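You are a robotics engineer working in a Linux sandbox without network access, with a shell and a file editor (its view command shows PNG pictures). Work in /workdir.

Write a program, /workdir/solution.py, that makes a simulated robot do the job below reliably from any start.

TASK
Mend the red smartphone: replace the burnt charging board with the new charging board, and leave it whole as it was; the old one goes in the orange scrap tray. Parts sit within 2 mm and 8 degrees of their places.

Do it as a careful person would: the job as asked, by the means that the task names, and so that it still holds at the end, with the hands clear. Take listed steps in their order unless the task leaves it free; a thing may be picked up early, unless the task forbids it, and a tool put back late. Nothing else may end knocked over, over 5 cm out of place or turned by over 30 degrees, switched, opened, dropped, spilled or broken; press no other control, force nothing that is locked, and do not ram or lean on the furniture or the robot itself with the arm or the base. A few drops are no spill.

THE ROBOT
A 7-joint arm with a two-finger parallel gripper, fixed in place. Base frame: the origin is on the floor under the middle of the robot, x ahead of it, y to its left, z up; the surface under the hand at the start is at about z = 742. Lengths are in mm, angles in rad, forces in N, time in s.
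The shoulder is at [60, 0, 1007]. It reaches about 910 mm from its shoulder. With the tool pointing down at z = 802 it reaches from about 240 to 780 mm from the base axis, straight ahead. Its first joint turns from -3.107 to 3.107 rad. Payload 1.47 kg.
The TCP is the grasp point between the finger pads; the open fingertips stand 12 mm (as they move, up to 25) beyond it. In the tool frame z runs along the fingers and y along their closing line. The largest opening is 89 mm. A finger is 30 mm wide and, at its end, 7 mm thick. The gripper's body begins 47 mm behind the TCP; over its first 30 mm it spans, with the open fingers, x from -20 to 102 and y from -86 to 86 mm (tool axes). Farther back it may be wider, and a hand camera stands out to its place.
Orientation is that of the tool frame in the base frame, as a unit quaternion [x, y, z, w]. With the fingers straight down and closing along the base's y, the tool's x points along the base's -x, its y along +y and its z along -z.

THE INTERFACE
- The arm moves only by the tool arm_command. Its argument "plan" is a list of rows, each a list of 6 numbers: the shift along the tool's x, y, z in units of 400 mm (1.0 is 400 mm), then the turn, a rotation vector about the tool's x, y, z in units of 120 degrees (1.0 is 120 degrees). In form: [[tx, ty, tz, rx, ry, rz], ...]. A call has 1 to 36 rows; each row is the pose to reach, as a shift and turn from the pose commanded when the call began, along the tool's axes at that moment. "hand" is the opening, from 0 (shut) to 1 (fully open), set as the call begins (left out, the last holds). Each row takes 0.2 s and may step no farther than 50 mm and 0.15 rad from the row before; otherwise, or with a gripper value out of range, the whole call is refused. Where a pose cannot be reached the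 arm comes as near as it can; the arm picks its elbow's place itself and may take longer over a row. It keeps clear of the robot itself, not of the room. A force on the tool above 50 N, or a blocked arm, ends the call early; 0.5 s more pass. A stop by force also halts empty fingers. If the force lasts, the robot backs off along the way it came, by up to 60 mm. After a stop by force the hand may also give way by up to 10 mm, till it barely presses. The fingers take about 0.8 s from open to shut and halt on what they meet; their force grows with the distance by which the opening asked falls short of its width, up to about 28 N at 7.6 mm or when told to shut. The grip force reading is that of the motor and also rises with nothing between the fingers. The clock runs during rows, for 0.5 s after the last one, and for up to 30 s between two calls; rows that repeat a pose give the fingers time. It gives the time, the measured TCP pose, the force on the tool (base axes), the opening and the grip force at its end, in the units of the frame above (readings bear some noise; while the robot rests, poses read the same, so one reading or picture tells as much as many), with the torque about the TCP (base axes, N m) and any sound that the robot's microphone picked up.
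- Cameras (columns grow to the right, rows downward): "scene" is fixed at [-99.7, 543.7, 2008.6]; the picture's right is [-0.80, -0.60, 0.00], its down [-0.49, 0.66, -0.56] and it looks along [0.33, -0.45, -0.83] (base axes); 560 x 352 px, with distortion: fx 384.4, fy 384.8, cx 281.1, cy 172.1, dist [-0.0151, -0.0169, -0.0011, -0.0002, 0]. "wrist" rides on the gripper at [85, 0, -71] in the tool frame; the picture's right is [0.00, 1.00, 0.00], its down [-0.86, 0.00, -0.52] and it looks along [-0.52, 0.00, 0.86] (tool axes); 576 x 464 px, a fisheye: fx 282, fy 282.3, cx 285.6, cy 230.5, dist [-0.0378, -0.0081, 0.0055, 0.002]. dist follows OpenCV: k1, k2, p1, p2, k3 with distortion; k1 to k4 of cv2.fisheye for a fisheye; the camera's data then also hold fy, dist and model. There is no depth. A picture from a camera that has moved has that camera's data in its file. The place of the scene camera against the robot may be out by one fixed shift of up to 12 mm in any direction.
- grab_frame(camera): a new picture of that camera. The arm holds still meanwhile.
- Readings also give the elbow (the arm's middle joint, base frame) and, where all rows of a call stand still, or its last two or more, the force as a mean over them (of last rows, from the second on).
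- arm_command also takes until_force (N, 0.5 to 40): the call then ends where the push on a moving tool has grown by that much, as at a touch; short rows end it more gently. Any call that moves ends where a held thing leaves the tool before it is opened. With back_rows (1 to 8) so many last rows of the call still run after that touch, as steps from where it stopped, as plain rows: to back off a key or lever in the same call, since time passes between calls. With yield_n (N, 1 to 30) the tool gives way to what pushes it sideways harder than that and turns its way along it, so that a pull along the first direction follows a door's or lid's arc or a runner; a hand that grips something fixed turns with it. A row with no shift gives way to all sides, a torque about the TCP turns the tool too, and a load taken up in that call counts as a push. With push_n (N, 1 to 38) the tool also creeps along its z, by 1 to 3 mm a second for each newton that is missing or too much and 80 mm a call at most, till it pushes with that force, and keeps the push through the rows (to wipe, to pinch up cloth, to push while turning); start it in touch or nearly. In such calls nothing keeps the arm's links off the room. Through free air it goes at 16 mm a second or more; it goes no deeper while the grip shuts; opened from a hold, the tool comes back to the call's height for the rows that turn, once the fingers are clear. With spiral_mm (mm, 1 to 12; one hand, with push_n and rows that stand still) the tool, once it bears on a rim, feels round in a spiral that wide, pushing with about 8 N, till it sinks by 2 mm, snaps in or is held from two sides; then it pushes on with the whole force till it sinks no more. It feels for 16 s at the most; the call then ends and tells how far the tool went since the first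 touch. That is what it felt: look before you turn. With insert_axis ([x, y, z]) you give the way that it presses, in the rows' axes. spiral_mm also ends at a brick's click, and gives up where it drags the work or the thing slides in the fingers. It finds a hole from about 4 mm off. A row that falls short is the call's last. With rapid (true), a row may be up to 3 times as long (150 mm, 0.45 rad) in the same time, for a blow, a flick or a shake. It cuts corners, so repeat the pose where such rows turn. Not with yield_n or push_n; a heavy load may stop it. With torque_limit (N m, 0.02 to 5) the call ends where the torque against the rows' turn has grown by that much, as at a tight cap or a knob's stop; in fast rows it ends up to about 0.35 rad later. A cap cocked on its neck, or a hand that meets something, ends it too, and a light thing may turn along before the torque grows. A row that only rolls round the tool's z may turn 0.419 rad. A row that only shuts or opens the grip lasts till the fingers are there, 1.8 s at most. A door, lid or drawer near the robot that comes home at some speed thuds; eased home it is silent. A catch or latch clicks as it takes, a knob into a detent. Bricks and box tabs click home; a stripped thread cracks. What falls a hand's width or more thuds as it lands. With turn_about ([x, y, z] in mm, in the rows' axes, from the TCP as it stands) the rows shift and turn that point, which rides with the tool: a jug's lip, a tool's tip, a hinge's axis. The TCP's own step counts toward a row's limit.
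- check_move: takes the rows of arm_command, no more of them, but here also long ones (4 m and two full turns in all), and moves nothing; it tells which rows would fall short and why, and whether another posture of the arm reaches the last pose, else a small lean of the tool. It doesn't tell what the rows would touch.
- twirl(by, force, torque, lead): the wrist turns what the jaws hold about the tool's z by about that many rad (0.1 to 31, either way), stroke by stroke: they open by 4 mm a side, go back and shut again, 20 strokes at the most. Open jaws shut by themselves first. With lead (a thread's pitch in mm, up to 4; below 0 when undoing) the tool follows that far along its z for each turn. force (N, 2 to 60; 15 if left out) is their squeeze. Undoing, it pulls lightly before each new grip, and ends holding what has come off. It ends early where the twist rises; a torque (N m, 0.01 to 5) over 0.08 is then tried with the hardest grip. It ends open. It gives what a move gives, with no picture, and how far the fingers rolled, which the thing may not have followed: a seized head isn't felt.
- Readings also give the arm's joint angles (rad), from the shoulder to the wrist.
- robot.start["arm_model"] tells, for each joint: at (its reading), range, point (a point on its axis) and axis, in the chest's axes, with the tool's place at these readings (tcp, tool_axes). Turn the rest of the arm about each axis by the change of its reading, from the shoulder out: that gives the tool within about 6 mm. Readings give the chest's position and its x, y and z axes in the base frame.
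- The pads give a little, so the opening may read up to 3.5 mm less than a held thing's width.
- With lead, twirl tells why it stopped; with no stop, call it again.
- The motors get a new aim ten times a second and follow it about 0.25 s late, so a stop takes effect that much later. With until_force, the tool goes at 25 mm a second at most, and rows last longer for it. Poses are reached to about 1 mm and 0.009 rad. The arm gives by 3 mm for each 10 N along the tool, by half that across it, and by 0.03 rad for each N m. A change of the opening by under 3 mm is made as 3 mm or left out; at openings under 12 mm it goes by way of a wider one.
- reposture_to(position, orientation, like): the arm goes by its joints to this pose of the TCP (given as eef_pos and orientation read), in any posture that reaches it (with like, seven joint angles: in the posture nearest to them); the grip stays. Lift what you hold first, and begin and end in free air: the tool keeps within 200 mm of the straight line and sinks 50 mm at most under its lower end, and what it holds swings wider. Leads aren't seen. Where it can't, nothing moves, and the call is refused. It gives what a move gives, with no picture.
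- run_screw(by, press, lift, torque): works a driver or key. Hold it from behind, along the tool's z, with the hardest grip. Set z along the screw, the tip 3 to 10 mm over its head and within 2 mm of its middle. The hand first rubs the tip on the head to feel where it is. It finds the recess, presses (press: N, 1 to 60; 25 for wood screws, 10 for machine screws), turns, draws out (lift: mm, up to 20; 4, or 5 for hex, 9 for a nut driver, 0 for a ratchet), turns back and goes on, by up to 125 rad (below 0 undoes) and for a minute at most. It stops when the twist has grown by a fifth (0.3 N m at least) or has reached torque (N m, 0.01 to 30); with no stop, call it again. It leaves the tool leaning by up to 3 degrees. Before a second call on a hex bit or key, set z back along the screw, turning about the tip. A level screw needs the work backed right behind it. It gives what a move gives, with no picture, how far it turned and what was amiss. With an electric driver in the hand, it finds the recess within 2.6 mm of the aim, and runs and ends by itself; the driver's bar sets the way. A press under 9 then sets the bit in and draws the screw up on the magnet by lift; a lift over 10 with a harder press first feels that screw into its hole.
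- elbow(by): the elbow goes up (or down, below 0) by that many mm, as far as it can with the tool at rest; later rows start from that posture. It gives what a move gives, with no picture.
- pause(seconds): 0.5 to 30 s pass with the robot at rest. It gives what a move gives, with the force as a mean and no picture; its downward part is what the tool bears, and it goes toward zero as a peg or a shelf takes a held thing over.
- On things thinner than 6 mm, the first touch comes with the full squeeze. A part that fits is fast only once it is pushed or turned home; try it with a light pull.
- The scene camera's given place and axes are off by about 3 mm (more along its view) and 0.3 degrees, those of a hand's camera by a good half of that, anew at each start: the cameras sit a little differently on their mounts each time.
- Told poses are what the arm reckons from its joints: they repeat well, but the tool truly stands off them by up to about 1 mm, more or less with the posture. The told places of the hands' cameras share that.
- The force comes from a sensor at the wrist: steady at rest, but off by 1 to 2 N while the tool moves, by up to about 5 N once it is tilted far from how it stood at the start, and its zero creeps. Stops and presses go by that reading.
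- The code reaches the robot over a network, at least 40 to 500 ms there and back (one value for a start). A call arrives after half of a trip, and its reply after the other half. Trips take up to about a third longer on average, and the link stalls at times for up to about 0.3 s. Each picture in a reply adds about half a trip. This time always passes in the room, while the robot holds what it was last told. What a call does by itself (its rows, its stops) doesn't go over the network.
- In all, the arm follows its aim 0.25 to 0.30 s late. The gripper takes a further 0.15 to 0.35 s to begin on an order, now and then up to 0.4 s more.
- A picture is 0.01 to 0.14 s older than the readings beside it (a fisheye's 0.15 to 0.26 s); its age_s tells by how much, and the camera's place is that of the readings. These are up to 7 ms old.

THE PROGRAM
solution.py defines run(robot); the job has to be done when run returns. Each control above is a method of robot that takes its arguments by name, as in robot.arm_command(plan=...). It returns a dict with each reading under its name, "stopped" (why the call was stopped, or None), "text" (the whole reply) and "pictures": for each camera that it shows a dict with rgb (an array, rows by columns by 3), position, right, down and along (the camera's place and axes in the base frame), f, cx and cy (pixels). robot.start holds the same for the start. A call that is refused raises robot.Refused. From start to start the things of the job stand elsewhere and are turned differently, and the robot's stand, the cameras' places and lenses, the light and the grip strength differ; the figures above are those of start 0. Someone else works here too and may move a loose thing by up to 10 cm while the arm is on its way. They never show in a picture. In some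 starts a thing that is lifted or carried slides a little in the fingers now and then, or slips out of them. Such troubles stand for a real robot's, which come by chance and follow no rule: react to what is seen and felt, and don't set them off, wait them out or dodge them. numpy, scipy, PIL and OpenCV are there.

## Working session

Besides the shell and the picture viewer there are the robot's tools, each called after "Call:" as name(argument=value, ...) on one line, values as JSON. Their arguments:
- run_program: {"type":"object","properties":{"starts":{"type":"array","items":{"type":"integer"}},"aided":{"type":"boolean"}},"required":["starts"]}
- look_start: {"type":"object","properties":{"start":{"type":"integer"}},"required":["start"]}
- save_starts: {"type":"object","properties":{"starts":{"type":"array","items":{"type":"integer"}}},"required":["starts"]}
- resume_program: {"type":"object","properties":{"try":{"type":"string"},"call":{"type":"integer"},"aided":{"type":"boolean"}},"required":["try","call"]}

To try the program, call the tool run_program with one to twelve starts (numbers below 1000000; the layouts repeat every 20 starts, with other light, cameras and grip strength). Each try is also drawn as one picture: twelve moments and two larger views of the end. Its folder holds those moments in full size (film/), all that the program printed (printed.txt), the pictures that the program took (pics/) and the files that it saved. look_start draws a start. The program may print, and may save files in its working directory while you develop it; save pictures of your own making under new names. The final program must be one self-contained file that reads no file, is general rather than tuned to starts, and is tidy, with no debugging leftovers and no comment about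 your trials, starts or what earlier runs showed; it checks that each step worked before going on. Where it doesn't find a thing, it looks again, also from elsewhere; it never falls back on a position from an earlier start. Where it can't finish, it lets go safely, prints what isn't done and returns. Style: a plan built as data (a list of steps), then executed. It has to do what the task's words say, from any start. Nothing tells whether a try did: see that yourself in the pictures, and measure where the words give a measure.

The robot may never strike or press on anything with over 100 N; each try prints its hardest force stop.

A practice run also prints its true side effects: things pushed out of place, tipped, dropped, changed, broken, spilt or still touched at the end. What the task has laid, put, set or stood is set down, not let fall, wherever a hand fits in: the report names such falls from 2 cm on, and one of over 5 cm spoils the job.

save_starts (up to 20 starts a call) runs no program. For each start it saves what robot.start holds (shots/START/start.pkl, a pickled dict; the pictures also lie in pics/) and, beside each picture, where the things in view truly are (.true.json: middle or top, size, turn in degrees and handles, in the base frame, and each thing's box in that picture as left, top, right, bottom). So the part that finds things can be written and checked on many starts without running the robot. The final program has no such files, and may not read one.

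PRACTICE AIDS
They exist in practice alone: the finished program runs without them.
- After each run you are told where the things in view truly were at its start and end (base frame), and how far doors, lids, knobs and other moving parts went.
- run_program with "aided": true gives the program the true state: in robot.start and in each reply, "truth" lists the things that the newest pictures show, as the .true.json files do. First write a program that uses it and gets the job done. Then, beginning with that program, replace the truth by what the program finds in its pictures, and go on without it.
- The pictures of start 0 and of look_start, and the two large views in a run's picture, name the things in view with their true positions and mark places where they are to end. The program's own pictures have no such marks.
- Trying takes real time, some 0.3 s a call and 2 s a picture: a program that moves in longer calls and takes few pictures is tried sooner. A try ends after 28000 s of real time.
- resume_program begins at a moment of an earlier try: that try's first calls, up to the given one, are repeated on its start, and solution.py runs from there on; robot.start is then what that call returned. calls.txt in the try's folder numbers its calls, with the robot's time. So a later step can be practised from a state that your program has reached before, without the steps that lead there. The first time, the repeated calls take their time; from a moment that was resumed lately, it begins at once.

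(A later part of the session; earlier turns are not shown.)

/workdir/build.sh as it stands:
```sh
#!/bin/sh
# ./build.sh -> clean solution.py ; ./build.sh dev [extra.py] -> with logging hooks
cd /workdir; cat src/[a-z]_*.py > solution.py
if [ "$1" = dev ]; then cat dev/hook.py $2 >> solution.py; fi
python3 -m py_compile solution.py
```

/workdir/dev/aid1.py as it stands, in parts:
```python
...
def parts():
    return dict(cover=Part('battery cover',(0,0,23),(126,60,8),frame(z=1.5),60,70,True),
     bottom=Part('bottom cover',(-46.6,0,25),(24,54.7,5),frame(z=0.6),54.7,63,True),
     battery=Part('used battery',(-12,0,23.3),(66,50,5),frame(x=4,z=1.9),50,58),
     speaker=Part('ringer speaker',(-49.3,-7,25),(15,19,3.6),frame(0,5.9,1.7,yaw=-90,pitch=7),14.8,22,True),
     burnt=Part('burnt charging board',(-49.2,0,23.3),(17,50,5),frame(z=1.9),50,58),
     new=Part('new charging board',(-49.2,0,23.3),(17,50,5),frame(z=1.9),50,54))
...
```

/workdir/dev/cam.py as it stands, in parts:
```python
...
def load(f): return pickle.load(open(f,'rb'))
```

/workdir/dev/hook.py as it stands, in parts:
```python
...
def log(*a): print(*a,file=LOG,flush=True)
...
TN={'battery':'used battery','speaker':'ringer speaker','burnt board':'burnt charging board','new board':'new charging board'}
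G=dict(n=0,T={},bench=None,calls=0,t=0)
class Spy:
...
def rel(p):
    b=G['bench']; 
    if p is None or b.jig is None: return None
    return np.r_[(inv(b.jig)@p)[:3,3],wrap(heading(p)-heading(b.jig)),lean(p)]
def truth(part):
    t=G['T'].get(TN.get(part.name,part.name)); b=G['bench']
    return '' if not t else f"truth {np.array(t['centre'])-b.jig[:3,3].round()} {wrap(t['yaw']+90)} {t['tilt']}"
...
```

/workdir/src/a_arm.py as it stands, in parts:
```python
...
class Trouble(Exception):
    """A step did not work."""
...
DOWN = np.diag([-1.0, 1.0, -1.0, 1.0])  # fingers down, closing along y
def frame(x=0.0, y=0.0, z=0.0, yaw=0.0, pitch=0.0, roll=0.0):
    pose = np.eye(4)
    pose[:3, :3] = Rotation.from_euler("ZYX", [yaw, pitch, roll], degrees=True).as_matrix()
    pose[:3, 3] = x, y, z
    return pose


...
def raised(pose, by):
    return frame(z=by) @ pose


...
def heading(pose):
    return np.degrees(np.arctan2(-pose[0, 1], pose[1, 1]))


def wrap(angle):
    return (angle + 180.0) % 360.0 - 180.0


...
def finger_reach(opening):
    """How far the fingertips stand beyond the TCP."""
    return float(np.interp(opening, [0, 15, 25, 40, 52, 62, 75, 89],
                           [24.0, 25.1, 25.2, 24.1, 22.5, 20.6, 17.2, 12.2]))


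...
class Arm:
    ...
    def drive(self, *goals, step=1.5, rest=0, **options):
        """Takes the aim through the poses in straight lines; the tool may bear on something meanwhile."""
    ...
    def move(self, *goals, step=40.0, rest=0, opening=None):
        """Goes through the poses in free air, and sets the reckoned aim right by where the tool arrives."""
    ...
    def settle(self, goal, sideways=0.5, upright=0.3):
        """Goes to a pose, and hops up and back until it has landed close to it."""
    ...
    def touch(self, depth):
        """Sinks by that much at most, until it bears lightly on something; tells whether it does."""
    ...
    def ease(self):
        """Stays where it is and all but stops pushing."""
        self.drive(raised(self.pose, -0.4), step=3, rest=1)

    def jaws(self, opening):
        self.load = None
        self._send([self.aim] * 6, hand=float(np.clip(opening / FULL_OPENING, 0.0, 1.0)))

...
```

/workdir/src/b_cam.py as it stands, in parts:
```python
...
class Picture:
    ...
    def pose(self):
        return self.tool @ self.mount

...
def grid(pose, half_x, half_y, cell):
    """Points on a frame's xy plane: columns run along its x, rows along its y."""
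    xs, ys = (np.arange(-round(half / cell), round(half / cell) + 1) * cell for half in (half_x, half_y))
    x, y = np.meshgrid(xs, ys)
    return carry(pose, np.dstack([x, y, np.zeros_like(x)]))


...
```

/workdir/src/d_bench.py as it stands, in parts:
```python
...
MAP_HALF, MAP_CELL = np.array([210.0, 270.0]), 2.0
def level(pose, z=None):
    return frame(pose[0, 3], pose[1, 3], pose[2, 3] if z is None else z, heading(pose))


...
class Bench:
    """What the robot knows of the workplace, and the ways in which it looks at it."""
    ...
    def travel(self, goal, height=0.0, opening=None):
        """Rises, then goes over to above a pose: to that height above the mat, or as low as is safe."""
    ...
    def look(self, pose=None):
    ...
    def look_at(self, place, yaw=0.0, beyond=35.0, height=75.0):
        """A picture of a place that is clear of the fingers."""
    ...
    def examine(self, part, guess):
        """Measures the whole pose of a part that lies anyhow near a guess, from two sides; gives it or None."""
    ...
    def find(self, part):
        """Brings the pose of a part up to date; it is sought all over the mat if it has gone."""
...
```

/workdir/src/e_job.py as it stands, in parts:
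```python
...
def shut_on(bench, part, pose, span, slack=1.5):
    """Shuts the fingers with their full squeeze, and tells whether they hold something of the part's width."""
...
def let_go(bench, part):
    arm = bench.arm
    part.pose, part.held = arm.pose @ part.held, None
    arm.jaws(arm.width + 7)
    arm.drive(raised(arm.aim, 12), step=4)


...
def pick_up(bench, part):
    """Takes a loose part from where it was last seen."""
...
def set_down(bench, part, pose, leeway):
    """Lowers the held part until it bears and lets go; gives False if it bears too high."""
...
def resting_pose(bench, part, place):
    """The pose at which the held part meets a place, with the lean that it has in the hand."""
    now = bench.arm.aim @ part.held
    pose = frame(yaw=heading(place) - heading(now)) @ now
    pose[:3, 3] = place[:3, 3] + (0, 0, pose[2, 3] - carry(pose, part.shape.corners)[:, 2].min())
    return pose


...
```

```bash
cd /workdir && cp -r src bak/src027 && cat > dev/res.py <<'E'


def restore(robot,f):
    robot=Spy(robot); d=pickle.load(open(f,'rb')); b=Bench(robot); G['bench']=b
    b.mount,b.jig,b.tray=d['mount'],d['jig'],d['tray']
    b.cells=grid(b.jig,*MAP_HALF,MAP_CELL); n=b.cells.shape[:2]
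    b.free=np.unpackbits(d['free'])[:n[0]*n[1]].reshape(n).astype(bool); b.bare=b.free.copy()
    if d.get('bare') is not None: b.bare=np.unpackbits(d['bare'])[:n[0]*n[1]].reshape(n).astype(bool)
    for k,v in d['P'].items():
        p=b.parts[k]; p.pose,p.held,p.seated,p.square=v[:4]
        if len(v)>4: p.overturned=v[4]
        if p.held is not None: b.arm.load=b.arm.width
    return b
E
cat > dev/x1.py <<'E'


def run(robot):
    b=restore(robot,'/workdir/runs/027_start25/040_examine_battery.pkl'); arm=b.arm; p=b.parts['battery']
    p.pose=b.examine(p,b.jig@frame(41,-62,0,-21))
    way=np.array([25,-30,0.])
    top=p.pose@frame(z=p.shape.height)
    tool=frame(*(top[:3,3]+0.2*way),-90)@frame(z=24)@DOWN
    b.travel(tool,opening=0)
    log('touch',arm.touch(45),arm.lowest-b.mat,arm.force)
    for k in range(4):
        arm.drive(frame(*way/4)@raised(arm.aim,-1),step=3,rest=2); log(rel(arm.pose)[:3],arm.force)
    b.travel(arm.aim,opening=58)
    b.find(p)
    # again with push_n
    way=np.array([25,-10,0.])
    top=p.pose@frame(z=p.shape.height)
    tool=frame(*(top[:3,3]+0.2*way),-90)@frame(z=24)@DOWN
    b.travel(tool,opening=0)
    log('touch',arm.touch(45),arm.lowest-b.mat,arm.force)
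    arm.drive(frame(*way)@arm.aim,step=2,rest=2,push_n=3); log(rel(arm.pose)[:3],arm.force)
    arm.aim=arm.pose
    b.travel(arm.aim,opening=58)
    b.find(p)
E
cat dev/res.py dev/x1.py > dev/x.py; ./build.sh dev dev/x.py
```

```text
(no output)
```

Call:
resume_program(try="027_start25", call=205, aided=true)

```text
start 25: the program ran to its end; ended at 428 s after 33 calls; force stops 0; side effects: none; picture: runs/028_start25/film.png
truly, at the start (base frame, mm): new charging board middle [542.0, 169.0, 744.0], turned -103.0 degrees; battery cover middle [570.0, 350.0, 769.0], turned -90.0 degrees; orange scrap tray top [465.0, 232.0, 746.0], turned -90.0 degrees; black plug middle [496.0, 94.0, 748.0], turned 0.0 degrees; yellow plug middle [448.0, 94.0, 748.0], turned 0.0 degrees; white plug middle [544.0, 92.0, 746.0], turned 0.0 degrees; red plug middle [400.0, 94.0, 748.0], turned 0.0 degrees; scrap tray middle [465.0, 232.0, 752.0], turned -90.0 degrees
truly, at the end (base frame, mm): new charging board middle [520.0, 350.0, 768.0], turned -90.0 degrees; used battery middle [644.0, 265.0, 744.0], turned -107.0 degrees; ringer speaker middle [520.0, 343.0, 769.0], turned -90.0 degrees; bottom cover middle [458.0, 350.0, 744.0], turned -90.0 degrees; battery cover middle [437.0, 445.0, 746.0], turned -90.0 degrees; burnt charging board middle [464.0, 231.0, 748.0], turned -90.0 degrees; orange scrap tray top [465.0, 232.0, 746.0], turned -90.0 degrees; white plug middle [544.0, 92.0, 746.0], turned 0.0 degrees; scrap tray middle [465.0, 232.0, 752.0], turned -90.0 degrees; black plug middle [496.0, 94.0, 748.0], turned 0.0 degrees; yellow plug middle [448.0, 94.0, 748.0], turned 0.0 degrees; leaflet middle [844.0, 443.0, 873.0], turned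 -88.0 degrees; red plug middle [400.0, 94.0, 748.0], turned 0.0 degrees; wiring chart middle [926.0, -120.0, 873.0], turned -90.0 degrees
```

```bash
cd /workdir; ls runs | tail -3; cut -c1-200 runs/028_start25/log.txt; cut -c1-140 runs/028_start25/moves.txt | sed -n '3,30p'
```

```text
027_start33
027_start35
028_start25
  examine 2 [ 41. -62.   0. -21.   0.] -> [ 40.45 -61.4    5.13 -21.39   9.42] truth [ 41. -62.   7.] -21.0 9
touch True 11.431497665023358 [-0.13  0.27  2.81]
[ 51.28 -74.85  34.53] [-0.39  0.88  3.79]
[ 57.46 -83.46  31.73] [-0.13  0.28  0.42]
[ 64.04 -90.47  30.83] [-0.04  0.69 -0.09]
[ 70.33 -98.19  29.83] [-0.1   0.92 -0.21]
  examine 5 [ 50.5  -74.87   0.   -16.39   0.  ] -> [ 50.27 -74.89   0.   -17.35   0.  ] truth [ 50. -75.   2.] -17.0 0
touch True 5.031533675754531 [0.76 1.16 1.67]
[ 79.15 -87.1   28.93] [-0.89  1.09  3.16]
  confirm 6 None None truth [ 74. -85.   2.] -17.0 0
  examine 9 [ 73.86 -85.78   0.   -17.35   0.  ] -> [ 73.5  -85.6    0.   -17.18   0.  ] truth [ 74. -85.   2.] -17.0 0
5 365.1 travel/_run_code 2 [ 45.5 -68.2  64.6] -90 F [0.3, 0.8, -0.1] w 0.0 
6 370.4 touch/_run_code 31 [ 46.1 -67.5  35.5] -90 F [0.1, 0.1, 0.4] w 0.0 stopped in row 23: the force on the tool changed by as much as wa
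7 371.9 touch/_run_code 4 [ 46.  -67.6  35.4] -90 F [-0.13, 0.27, 2.81] w 0.0 
8 373.9 _run_code/_run_module_as_main 6 [ 51.4 -74.7  34.5] -90 F [-0.39, 0.88, 3.79] w 0.0 
9 375.9 _run_code/_run_module_as_main 6 [ 57.6 -83.3  31.7] -90 F [-0.13, 0.28, 0.42] w 0.0 
10 377.9 _run_code/_run_module_as_main 6 [ 64.2 -90.3  30.8] -90 F [-0.04, 0.69, -0.09] w 0.0 
11 380.0 _run_code/_run_module_as_main 6 [ 70.5 -98.   29.8] -90 F [-0.1, 0.92, -0.21] w 0.0 
12 381.4 travel/_run_code 3 [ 70.1 -97.7  63.5] -90 F [0.2, 0.1, 0.1] w 0.0 
13 382.6 travel/_run_code 2 [ 70.4 -98.   64.2] -90 F [0.3, 0.1, -0.1] w 57.2 
14 386.1 travel/look_at 13 [ 75.9 -60.8 110. ] 0 F [0.4, 0.4, -0.1] w 57.2 
16 390.4 travel/look_at 2 [ 85.3 -74.7  74.8] 0 F [0.1, 0.2, 0.0] w 57.2 
18 394.5 travel/look_at 13 [  50.7 -109.5   75. ] -90 F [0.2, 0.9, -0.5] w 57.2 
20 397.9 travel/_run_code 2 [ 55.4 -76.7  64. ] -90 F [0.0, 0.7, -0.3] w 0.0 
21 404.1 touch/_run_code 31 [ 55.9 -76.7  28.9] -90 F [0.3, 0.4, 0.3] w 0.0 stopped in row 27: the force on the tool changed by as much as w
22 405.7 touch/_run_code 4 [ 55.5 -77.   29. ] -90 F [0.76, 1.16, 1.67] w 0.0 
23 409.7 _run_code/_run_module_as_main 16 [ 79.3 -86.9  28.9] -90 F [-0.89, 1.09, 3.16] w 0.0 
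24 411.0 travel/_run_code 3 [ 80.  -86.8  63. ] -90 F [0.4, 0.6, -0.4] w 0.0 
25 413.0 travel/_run_code 2 [ 80.  -87.4  63.4] -90 F [0.1, 0.4, -0.2] w 58.0 
26 416.0 travel/look_at 11 [ 60.3 -77.3  63.6] -17 F [0.0, 0.3, -0.1] w 58.0 
28 418.3 travel/look_at 4 [ 85.3 -74.8 109.4] 0 F [-0.1, 0.8, 0.5] w 58.0 
30 423.0 travel/look_at 3 [108.7 -85.4  74.6] 0 F [0.4, 0.3, -0.4] w 58.0 
32 427.2 travel/look_at 13 [  74.2 -120.9   75. ] -90 F [0.4, 0.5, 0.0] w 58.0 
```

```bash
cd /workdir; for s in 35 30 31 28; do grep -E '^jig|  down|== new|tray' runs/027_start$s/log.txt | cut -c1-100 | head -11; done; ls runs/027_start30/*.pkl | sed -n '22,27p'
```

```text
jig [569.89 449.67 742.07] -0.06 mount [ 0.88  3.17 -1.87  0.23 -0.04 -0.14]
  tray [-105.59 -116.81    0.    -90.01    0.  ] [-105. -118.    4.]
  down True [-132.     98.      0.04    0.      0.09]
  down True [-114.     2.     0.1    0.     0.2]
  down True [-166.      0.      0.19    0.      0.26]
  down True [-16.   -76.     0.02   0.     0.1 ]
  tray [-104.91 -116.87    0.    -90.09    0.  ] [-105. -118.    4.]
  down True [-104.91 -116.87    4.09   -0.03    0.22]
  tray [-105.5  -116.86    0.    -89.89    0.  ] [-105. -118.    4.]
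== new board refit call 133 t 209.4 pic 24
  down True [-118.    -4.     0.1    0.     0.2]
jig [469.51 400.18 742.17] 0.01 mount [-0.92  1.17  1.23 -0.07 -0.02  0.07]
  tray [-105.65 -116.72    0.    -89.83    0.  ] [-105. -118.    4.]
  down True [-132.     94.      0.09    0.      0.09]
  down True [-110.    0.    0.    0.    0.]
  down True [-78. 198.   0.   0.   0.]
  down True [-16.   -76.     0.02   0.     0.14]
  tray [-105.66 -116.71    0.    -90.21    0.  ] [-105. -118.    4.]
  down True [-105.66 -116.71    4.15   -0.2     0.41]
  tray [-105.57 -116.7     0.    -89.9     0.  ] [-105. -118.    4.]
== new board refit call 125 t 207.6 pic 24
  tray [-105.57 -116.57    0.    -89.88    0.  ] [-105. -118.    4.]
jig [469.79 299.61 742.1 ] -0.08 mount [-1.21  0.77 -0.53 -0.08  0.12 -0.07]
  tray [-103.52 -119.33    0.    -89.85    0.  ] [-105. -118.    4.]
  down True [-132.     96.      0.34    0.      0.33]
  down True [-112.      0.      0.09    0.      0.17]
  down True [  80.   -102.      0.13    0.      0.18]
  down True [-166.      0.      0.1     0.      0.51]
  tray [-105.51 -119.17    0.    -89.99    0.  ] [-105. -118.    4.]
  down True [-105.51 -119.17    4.05    0.16    0.1 ]
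  tray [-105.59 -119.35    0.    -90.05    0.  ] [-105. -118.    4.]
== new board refit call 127 t 200.5 pic 24
  down True [-40.   196.     0.12   0.     0.32]
jig [570.39 400.16 742.67] -0.08 mount [ 1.21  0.79 -1.64  0.21 -0.09 -0.2 ]
  tray [-105.71 -119.34    0.    -89.94    0.  ] [-105. -118.    3.]
  down True [-132.   94.    0.    0.    0.]
  down True [-112.      0.      0.06    0.      0.11]
  down True [  80.   -102.      0.08    0.      0.12]
  down True [-166.      0.      0.08    0.      0.4 ]
  tray [-105.84 -116.53    0.    -89.98    0.  ] [-105. -118.    3.]
  down True [-105.84 -116.53    4.08   -0.29    0.2 ]
  tray [-105.64 -116.41    0.    -89.7     0.  ] [-105. -118.    3.]
== new board refit call 119 t 212.3 pic 24
  tray [-105.53 -116.58    0.    -89.98    0.  ] [-105. -118.    3.]
runs/027_start30/022_find_tray_burntboard.pkl
runs/027_start30/023_find_tray_burntboard.pkl
runs/027_start30/024_confirm_burntboard.pkl
runs/027_start30/025_confirm_newboard.pkl
runs/027_start30/026_slide_in_hand_newboard.pkl
runs/027_start30/027_confirm_newboard.pkl
```

```bash
cd /workdir && cat > dev/x2.py <<'E'


def tpose(b,p):
    t=G['T'][TN.get(p.name,p.name)]; return frame(t['centre'][0],t['centre'][1],b.mat,t['yaw']+90)
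def flip(b,p,t1,t2,inset):
    arm=b.arm
    gy=heading(p.grip); half=abs(frame(yaw=gy)[:2,0])@p.shape.half
    g=p.pose@frame(yaw=gy)
    if abs(wrap(heading(g)-180))>90: g=g@frame(yaw=180)
    corner=g@frame(half-inset)
    tool=corner@frame(pitch=t1)@frame(-15)@DOWN@frame(z=-finger_reach(p.span))
    b.travel(level(tool@DOWN)@DOWN,70,opening=p.span+8)
    arm.move(raised(tool,45)); arm.move(raised(tool,12))
    t=arm.touch(16); log('touch',t,round(arm.lowest-b.mat,2),arm.force)
    arm.settle(raised(tool,arm.lowest-b.mat+0.3))
    log('shut',shut_on(b,p,p.pose,p.span,3),arm.width)
    arm.drive(raised(arm.aim,25),step=4)
    up=frame(*corner[:3,3],heading(corner))@frame(z=70)@DOWN
    arm.move(up,step=15)
    g2=frame(*corner[:3,3],heading(corner)+180)
    tool=g2@frame(pitch=t2)@frame(15)@DOWN@frame(z=-finger_reach(p.span))
    arm.move(frame(*corner[:3,3],heading(g2))@frame(z=70)@DOWN)
    arm.move(raised(tool,25)); b.look(); log('  held',truth(p))
    t=arm.touch(30); log('touch',t,round(arm.lowest-b.mat,2),arm.force)
    arm.ease(); let_go(b,p)
    b.travel(g2@DOWN,70); b.look_at(g2); log('  after',truth(p)); p.pose=tpose(b,p)
def run(robot):
    b=restore(robot,'/workdir/runs/027_start30/024_confirm_burntboard.pkl'); arm=b.arm
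    p=b.parts['new board']; b.find(p); pick_up(b,p)
    pose=resting_pose(b,p,b.jig@frame(50,200)); b.travel(pose@inv(p.held)); set_down(b,p,pose,3)
    p.pose=level(p.pose,b.mat)
    for t1,t2,inset in [(65,-27,8),(70,-30,8),(74,-32,8),(70,-30,6)]:
        log('== flip',t1,t2,inset)
        try: flip(b,p,t1,t2,inset)
        except Trouble as e:
            log('trouble',e); p.held=None; arm.jaws(60); b.travel(level(arm.aim@DOWN)@DOWN,70); b.look_at(p.pose); p.pose=tpose(b,p); log(truth(p))
E
cat dev/res.py dev/x2.py > dev/x.py; ./build.sh dev dev/x.py
```

```text
(no output)
```

Call:
resume_program(try="027_start30", call=125, aided=true)

```text
start 30: the program crashed; ended at 231 s after 16 calls; force stops 0; side effects: pr board is still touched; picture: runs/029_start30/film.png
truly, at the start (base frame, mm): new charging board middle [541.0, 282.0, 744.0], turned -85.0 degrees; battery cover middle [470.0, 400.0, 769.0], turned -90.0 degrees; orange scrap tray top [365.0, 282.0, 746.0], turned -90.0 degrees; scrap tray middle [365.0, 282.0, 752.0], turned -90.0 degrees
truly, at the end (base frame, mm): new charging board middle [501.0, 574.0, 771.0], turned -90.0 degrees; used battery middle [392.0, 598.0, 744.0], turned -90.0 degrees; ringer speaker middle [454.0, 324.0, 744.0], turned -90.0 degrees; bottom cover middle [360.0, 401.0, 744.0], turned -90.0 degrees; battery cover middle [337.0, 493.0, 746.0], turned -90.0 degrees; burnt charging board middle [364.0, 283.0, 748.0], turned -90.0 degrees; orange scrap tray top [365.0, 282.0, 746.0], turned -90.0 degrees; leaflet middle [755.0, 460.0, 873.0], turned -89.0 degrees; scrap tray middle [365.0, 282.0, 752.0], turned -90.0 degrees
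Traceback (most recent call last):
  File "solution.py", line 1298, in run
    pose=resting_pose(b,p,b.jig@frame(50,200)); b.travel(pose@inv(p.held)); set_down(b,p,pose,3)
                                                                            ~~~~~~~~^^^^^^^^^^^^
  File "solution.py", line 1227, in w
    r=f(*a,**k)
  File "solution.py", line 930, in set_down
    arm.move(raised(tool, 10), step=15)
    ~~~~~~~~^^^^^^^^^^^^^^^^^^^^^^^^^^^
  File "solution.py", line 214, in move
    raise Trouble("a pose is out of reach")
<run_path>.Trouble: a pose is out of reach
```

```bash
cd /workdir && cut -c1-200 runs/029_start30/log.txt
```

```text
  confirm 1 [  71.17 -117.76    0.      5.02    0.  ] [0.19 0.04 0.3 ] truth [  71. -118.    2.] 5.0 0
  shut True w 49.9 off [-0.09 -0.15  0.12  0.01 -0.11 -0.02] F [0.69 0.2  0.27] z -0.12
```

```bash
cd /workdir && sed -i 's/b.jig@frame(50,200)/b.jig@frame(115,-130)/' dev/x2.py && cat dev/res.py dev/x2.py > dev/x.py; ./build.sh dev dev/x.py
```

```text
(no output)
```

Call:
resume_program(try="027_start30", call=125, aided=true)

```text
start 30: the program crashed; ended at 347 s after 72 calls; force stops 0; side effects: pr board is still touched; picture: runs/030_start30/film.png
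truly, at the start (base frame, mm): new charging board middle [541.0, 282.0, 744.0], turned -85.0 degrees; battery cover middle [470.0, 400.0, 769.0], turned -90.0 degrees; orange scrap tray top [365.0, 282.0, 746.0], turned -90.0 degrees; scrap tray middle [365.0, 282.0, 752.0], turned -90.0 degrees
truly, at the end (base frame, mm): new charging board middle [600.0, 270.0, 744.0], turned 90.0 degrees; used battery middle [392.0, 598.0, 744.0], turned -90.0 degrees; ringer speaker middle [454.0, 324.0, 744.0], turned -90.0 degrees; bottom cover middle [360.0, 401.0, 744.0], turned -90.0 degrees; battery cover middle [337.0, 493.0, 746.0], turned -90.0 degrees; burnt charging board middle [368.0, 284.0, 748.0], turned -90.0 degrees; orange scrap tray top [369.0, 283.0, 746.0], turned -90.0 degrees; white plug middle [444.0, 142.0, 746.0], turned 0.0 degrees; scrap tray middle [369.0, 283.0, 752.0], turned -90.0 degrees; black plug middle [396.0, 144.0, 748.0], turned 0.0 degrees; leaflet middle [755.0, 460.0, 873.0], turned -89.0 degrees; yellow plug middle [348.0, 144.0, 748.0], turned 0.0 degrees; red plug middle [300.0, 144.0, 748.0], turned 0.0 degrees; wiring chart middle [826.0, -70.0, 873.0], turned -90.0 degrees
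Traceback (most recent call last):
  File "solution.py", line 1302, in run
    try: flip(b,p,t1,t2,inset)
         ~~~~^^^^^^^^^^^^^^^^^
  File "solution.py", line 1293, in flip
    arm.ease(); let_go(b,p)
                ~~~~~~^^^^^
  File "solution.py", line 1227, in w
    r=f(*a,**k)
  File "solution.py", line 859, in let_go
    part.pose, part.held = arm.pose @ part.held, None
                           ~~~~~~~~~^~~~~~~~~~~
ValueError: matmul: Input operand 1 does not have enough dimensions (has 0, gufunc core with signature (n?,k),(k,m?)->(n?,m?) requires 1)
```

```bash
cd /workdir && cut -c1-200 runs/030_start30/log.txt
```

```text
  confirm 1 [  71.02 -117.87    0.      4.7     0.  ] [ 0.03 -0.06 -0.02] truth [  71. -118.    2.] 5.0 0
  shut True w 49.9 off [ 0.16 -0.22  0.09  0.   -0.11  0.12] F [0.63 0.38 0.28] z -0.25
  down True [ 115.   -130.      0.02    0.      0.11]
== flip 65 -27 8
touch True -0.24 [1.59 0.87 3.7 ]
  shut True w 49.9 off [ 14.72  -0.12   0.84 -96.51   0.18 151.68] F [0.55 0.29 0.25] z 0.0
shut True 49.9
  held truth [ 139. -130.   38.] -180.0 92
touch True 0.02 [1.15 0.31 3.16]
  after truth [ 129. -131.    2.] -180.0 180
== flip 70 -30 8
trouble the arm was stopped by something in its way
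truth [ 129. -131.    2.] -180.0 180
== flip 74 -32 8
touch True 15.63 [1.71 0.6  6.76]
  shut False w 41.3 off [-17.9    0.1  -12.56   0.12  73.74  -0.  ] F [ 0.67 -0.09  2.38] z 0.0
shut False 41.3
  held truth [ 129. -131.    2.] -180.0 180
touch True 4.49 [1.36 0.63 3.12]
```

```bash
cd /workdir && sed -n '18,62p' runs/030_start30/moves.txt | cut -c1-190; ls runs/030_start30/film
```

```text
19 239.2 travel/flip 15 [ 105.5 -130.3   67.7] -118 F [0.7, 0.2, 0.2] w 57.1 
20 241.7 travel/flip 9 [ 100.8 -130.    69.7] -180 F [0.6, 0.3, 0.2] w 57.1 
21 244.3 flip/_run_code 9 [  99.9 -130.1   69.1] -180 F [0.4, 0.2, 0.2] w 57.1 
22 245.2 flip/_run_code 1 [ 100.4 -130.4   35.4] -180 F [0.5, 0.3, 0.2] w 57.1 
23 248.0 touch/flip 11 [ 100.6 -130.1   22.5] -180 F [0.5, 0.4, 1.0] w 57.1 stopped in row 11: the force on the tool changed by as much as was asked; the commanded pose now lies on the row's
24 249.5 touch/flip 4 [ 100.4 -130.2   22.4] -180 F [1.59, 0.87, 3.7] w 56.9 
25 250.4 settle/flip 1 [ 100.2 -130.3   23. ] -180 F [0.6, 0.3, 0.1] w 57.1 
26 252.7 jaws/shut_on 6 [ 100.3 -130.3   23.3] -180 F [0.55, 0.29, 0.25] w 49.9 
27 254.8 flip/_run_code 7 [ 100.  -130.4   47.9] -180 F [0.6, 0.0, 0.1] w 49.9 
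28 257.4 flip/_run_code 9 [ 114.8 -129.4   70.4] 180 F [0.8, 0.1, 0.0] w 49.9 
29 261.2 flip/_run_code 15 [ 114.8 -129.7   69.9] -63 F [0.3, 0.6, 0.3] w 49.9 
30 263.5 flip/_run_code 8 [ 114.8 -130.2   69.9] 0 F [0.6, 0.2, 0.0] w 49.9 
31 265.0 flip/_run_code 4 [ 117.9 -130.4   52.5] 0 F [0.8, -0.1, 0.7] w 49.9 
33 270.1 touch/flip 21 [ 117.7 -129.9   27.2] 0 F [0.6, 0.3, 0.6] w 49.9 stopped in row 20: the force on the tool changed by as much as was asked; the commanded pose now lies on the row's li
34 271.6 touch/flip 4 [ 117.5 -129.7   27.1] 0 F [1.15, 0.31, 3.16] w 49.9 
35 272.7 ease/flip 2 [ 117.5 -129.7   27.1] 0 F [0.0, -0.1, 3.2] w 49.9 
36 275.4 jaws/let_go 6 [ 117.2 -129.8   27.2] 0 F [0.62, 0.4, 0.41] w 57.1 
37 276.9 let_go/flip 4 [ 117.8 -129.9   39.2] 0 F [0.5, 0.3, 0.2] w 57.1 
38 278.2 travel/flip 3 [ 117.7 -129.    63.8] 0 F [0.7, 0.4, 0.0] w 57.1 
39 279.9 travel/flip 5 [ 114.9 -130.3   69.6] 0 F [0.5, 0.4, 0.2] w 57.1 
40 281.0 travel/look_at 2 [ 149.4 -130.3   74.9] 0 F [0.6, 0.5, 0.4] w 57.1 
42 285.1 travel/flip 15 [ 125.8 -131.7   71.5] -118 F [0.6, 0.0, 0.2] w 57.1 
43 287.6 travel/flip 9 [ 113.  -131.4   70. ] -180 F [0.7, 0.2, 0.3] w 57.1 
44 290.2 flip/_run_code 9 [ 112.9 -130.7   67.9] -180 F [0.6, 0.3, 0.1] w 57.1 
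45 291.1 flip/_run_code 1 [ 112.7 -131.9   33.7] -180 F [0.2, 0.5, 0.2] w 57.1 
46 294.2 touch/flip 11 [ 116.5 -134.7   47.5] 180 F [0.5, 0.2, 0.3] w 57.1 stopped in row 9: the arm was blocked (hand on something outside); the commanded pose is now the measured one
47 296.1 jaws/_run_code 6 [ 116.6 -134.7   47.5] 180 F [0.51, 0.24, 0.09] w 60.0 
48 297.2 travel/_run_code 2 [ 116.7 -135.    63.8] 180 F [0.5, -0.1, 0.0] w 60.0 
49 299.9 travel/_run_code 10 [ 116.6 -134.8   70.2] -180 F [0.7, 0.3, 0.3] w 60.0 
50 303.6 travel/look_at 15 [ 137.1 -123.8   73.1] -63 F [0.5, 0.4, 0.2] w 60.0 
51 306.1 travel/look_at 9 [ 148.9 -118.3   75.2] 0 F [0.5, 0.2, 0.4] w 60.0 
53 310.2 travel/flip 15 [ 123.9 -126.4   71.2] -117 F [0.6, 0.3, 0.1] w 57.1 
54 312.7 travel/flip 9 [ 110.9 -131.    70.1] 180 F [0.6, 0.2, 0.4] w 57.1 
55 316.1 flip/_run_code 10 [ 111.8 -131.1   65.6] -180 F [0.3, 0.3, 0.2] w 57.1 
56 317.0 flip/_run_code 1 [ 111.4 -131.5   35.6] -180 F [-2.9, -0.5, 7.1] w 57.1 
57 318.3 touch/flip 11 [ 111.8 -131.6   35.3] -180 F [0.2, -0.2, 2.8] w 57.1 stopped in row 3: the force on the tool changed by as much as was asked; the commanded pose now lies on the row's
58 319.8 touch/flip 4 [ 111.6 -131.6   36.1] -180 F [1.71, 0.6, 6.76] w 57.1 
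59 320.7 settle/flip 1 [ 111.6 -131.8   36.6] -180 F [0.0, 0.2, 3.2] w 57.1 
60 321.8 settle/flip 2 [ 111.4 -131.7   36.8] -180 F [1.0, 1.0, 1.8] w 57.1 
61 322.8 settle/flip 2 [ 112.1 -132.    37. ] -180 F [1.2, 0.2, 2.1] w 57.1 
62 323.9 settle/flip 2 [ 111.7 -131.3   36.7] -180 F [0.7, 0.0, 2.6] w 57.1 
63 326.2 jaws/shut_on 6 [ 111.6 -131.3   36.7] -180 F [0.67, -0.09, 2.38] w 41.3 
64 329.1 flip/_run_code 7 [ 110.6 -130.1   62.2] -180 F [0.6, 0.0, 0.2] w 41.3 
65 331.9 flip/_run_code 10 [ 129.  -129.8   70. ] 180 F [0.6, 0.4, 0.2] w 41.3 
66 335.8 flip/_run_code 15 [ 129.1 -131.1   70.4] -63 F [0.6, 0.2, 0.1] w 41.3 
00_208s.png
01_220s.png
02_233s.png
03_245s.png
04_261s.png
05_275s.png
06_275s.png
07_290s.png
08_306s.png
09_323s.png
10_340s.png
11_347s.png
```

View /workdir/runs/030_start30/film.png

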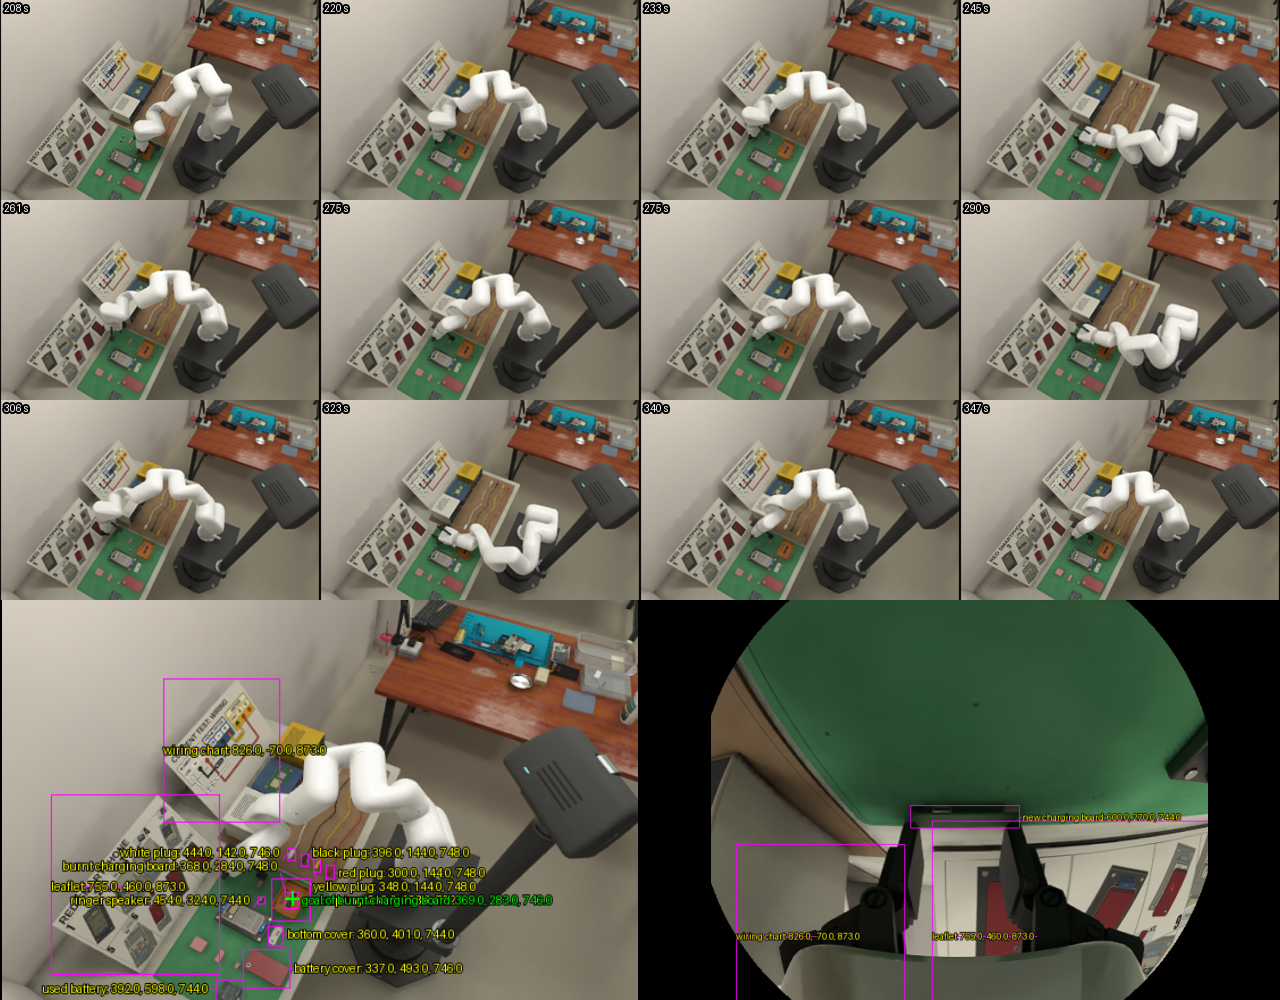

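```bash
cd /workdir; cat > dev/x2.py <<'E'


def tpose(b,p):
    t=G['T'][TN.get(p.name,p.name)]; return frame(t['centre'][0],t['centre'][1],b.mat,t['yaw']+90)
def flip(b,p,t1,t2,inset,speed):
    arm=b.arm
    gy=heading(p.grip); half=abs(frame(yaw=gy)[:2,0])@p.shape.half
    g=p.pose@frame(yaw=gy)
    if abs(wrap(heading(g)-180))>90: g=g@frame(yaw=180)
    corner=g@frame(half-inset)
    tool=corner@frame(pitch=t1)@frame(-15)@DOWN@frame(z=-finger_reach(p.span))
    b.travel(level(tool@DOWN)@DOWN,70,opening=p.span+8)
    arm.move(raised(tool,45)); arm.move(raised(tool,12))
    t=arm.touch(16); log('touch',t,round(arm.lowest-b.mat,2),arm.force)
    arm.settle(raised(tool,arm.lowest-b.mat+0.3))
    if not shut_on(b,p,p.pose,p.span,3): raise Trouble('miss')
    arm.drive(raised(arm.aim,25),step=4)
    arm.move(frame(*corner[:3,3],heading(corner))@frame(z=64)@DOWN,step=15)
    g2=b.jig@frame(125,-130)
    tool=g2@frame(pitch=t2)@frame(15)@DOWN@frame(z=-finger_reach(p.span))
    arm.move(g2@frame(z=64)@DOWN)
    arm.move(raised(tool,25)); b.look(); log('  held',truth(p))
    t=arm.touch(30); log('touch',t,round(arm.lowest-b.mat,2),arm.force)
    arm.drive(raised(arm.pose,1.5))
    p.held=arm.load=None
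    arm.drive(frame(-speed*3.2)@arm.aim,step=speed,hand=(p.span+8)/89); arm.drive(raised(arm.aim,25),step=8)
    b.travel(g2@DOWN,70); b.look_at(g2@frame(-25)); log('  after',truth(p)); p.pose=tpose(b,p); b.look_at(p.pose,-90)
def run(robot):
    b=restore(robot,'/workdir/runs/027_start30/024_confirm_burntboard.pkl'); arm=b.arm
    for name,back in (('new board',(-10,-80)),('bottom cover',(-110,0)),('speaker',(-20,70)),('battery',None)):
        p=b.parts[name]; G['part']=name; b.find(p); pick_up(b,p)
        pose=resting_pose(b,p,b.jig@frame(110,-130,0,-heading(p.grip))); b.travel(pose@inv(p.held)); set_down(b,p,pose,3)
        p.pose=level(p.pose,b.mat)
        for t1,t2,inset,speed in [(60,-32,8,15),(60,-32,8,15),(60,-32,8,10),(60,-32,8,10)][:2 if name=='battery' else 4]:
            log('== flip',name,t1,t2,inset,speed)
            try: flip(b,p,t1,t2,inset,speed)
            except Trouble as e:
                log('trouble',e); p.held=None; arm.jaws(60); b.travel(level(arm.aim@DOWN)@DOWN,70); b.look_at(p.pose); p.pose=tpose(b,p); log(truth(p))
        if back:
            try:
                pick_up(b,p); pose=resting_pose(b,p,b.jig@frame(*back,0,heading(arm.aim@p.held))); b.travel(pose@inv(p.held)); set_down(b,p,pose,3)
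            except Trouble as e: log(e); return
E
cat dev/res.py dev/x2.py > dev/x.py; sed -i 's/(-10,-80)),(.bottom/(50,72)),('"'"'bottom/' dev/x.py; grep -n "for name,back" dev/x.py; ./build.sh dev dev/x.py
```

```text
43:    for name,back in (('new board',(50,72)),('bottom cover',(-110,0)),('speaker',(-20,70)),('battery',None)):
```

Call:
resume_program(try="027_start30", call=125, aided=true)

```text
start 30: the program ran to its end; ended at 424 s after 121 calls; force stops 0; side effects: none; picture: runs/031_start30/film.png
truly, at the start (base frame, mm): new charging board middle [541.0, 282.0, 744.0], turned -85.0 degrees; battery cover middle [470.0, 400.0, 769.0], turned -90.0 degrees; orange scrap tray top [365.0, 282.0, 746.0], turned -90.0 degrees; scrap tray middle [365.0, 282.0, 752.0], turned -90.0 degrees
truly, at the end (base frame, mm): new charging board middle [601.0, 270.0, 744.0], turned -96.0 degrees; used battery middle [392.0, 598.0, 744.0], turned -90.0 degrees; ringer speaker middle [454.0, 324.0, 744.0], turned -90.0 degrees; bottom cover middle [360.0, 401.0, 744.0], turned -90.0 degrees; battery cover middle [337.0, 493.0, 746.0], turned -90.0 degrees; burnt charging board middle [364.0, 283.0, 748.0], turned -90.0 degrees; orange scrap tray top [365.0, 282.0, 746.0], turned -90.0 degrees; white plug middle [444.0, 142.0, 746.0], turned 0.0 degrees; scrap tray middle [365.0, 282.0, 752.0], turned -90.0 degrees; black plug middle [396.0, 144.0, 748.0], turned 0.0 degrees; leaflet middle [755.0, 460.0, 873.0], turned -89.0 degrees; yellow plug middle [348.0, 144.0, 748.0], turned 0.0 degrees; red plug middle [300.0, 144.0, 748.0], turned 0.0 degrees; wiring chart middle [826.0, -70.0, 873.0], turned -90.0 degrees
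```

```bash
cd /workdir && grep -v '^  shut T' runs/031_start30/log.txt | cut -c1-170
```

```text
  confirm 1 [  71.02 -117.87    0.      4.7     0.  ] [ 0.03 -0.06 -0.02] truth [  71. -118.    2.] 5.0 0
  down True [ 110.   -130.      0.02    0.      0.11]
== flip new board 60 -32 8 15
touch True -0.32 [-0.24  0.26  4.03]
  held truth [ 147. -130.   40.] -180.0 92
touch True -0.04 [0.55 0.32 2.54]
  after truth [ 121. -127.    2.] -178.0 180
== flip new board 60 -32 8 15
touch True -0.4 [-0.51  0.84  4.25]
  held truth [ 148. -130.   40.] 0.0 88
touch True -0.13 [1.39 0.63 2.5 ]
  after truth [ 139. -129.    2.] 4.0 180
== flip new board 60 -32 8 10
touch True -0.23 [1.53 0.59 3.52]
  held truth [ 148. -130.   41.] -180.0 88
touch True -0.24 [2.   1.03 2.11]
  after truth [ 136. -129.    8.] 177.0 90
== flip new board 60 -32 8 10
touch True -0.38 [-0.3   0.59  3.71]
  held truth [ 142. -130.   40.] 0.0 178
touch True 0.06 [0.52 0.44 2.7 ]
  after truth [ 131. -130.    2.] -6.0 180
the fingers have no room round it
```

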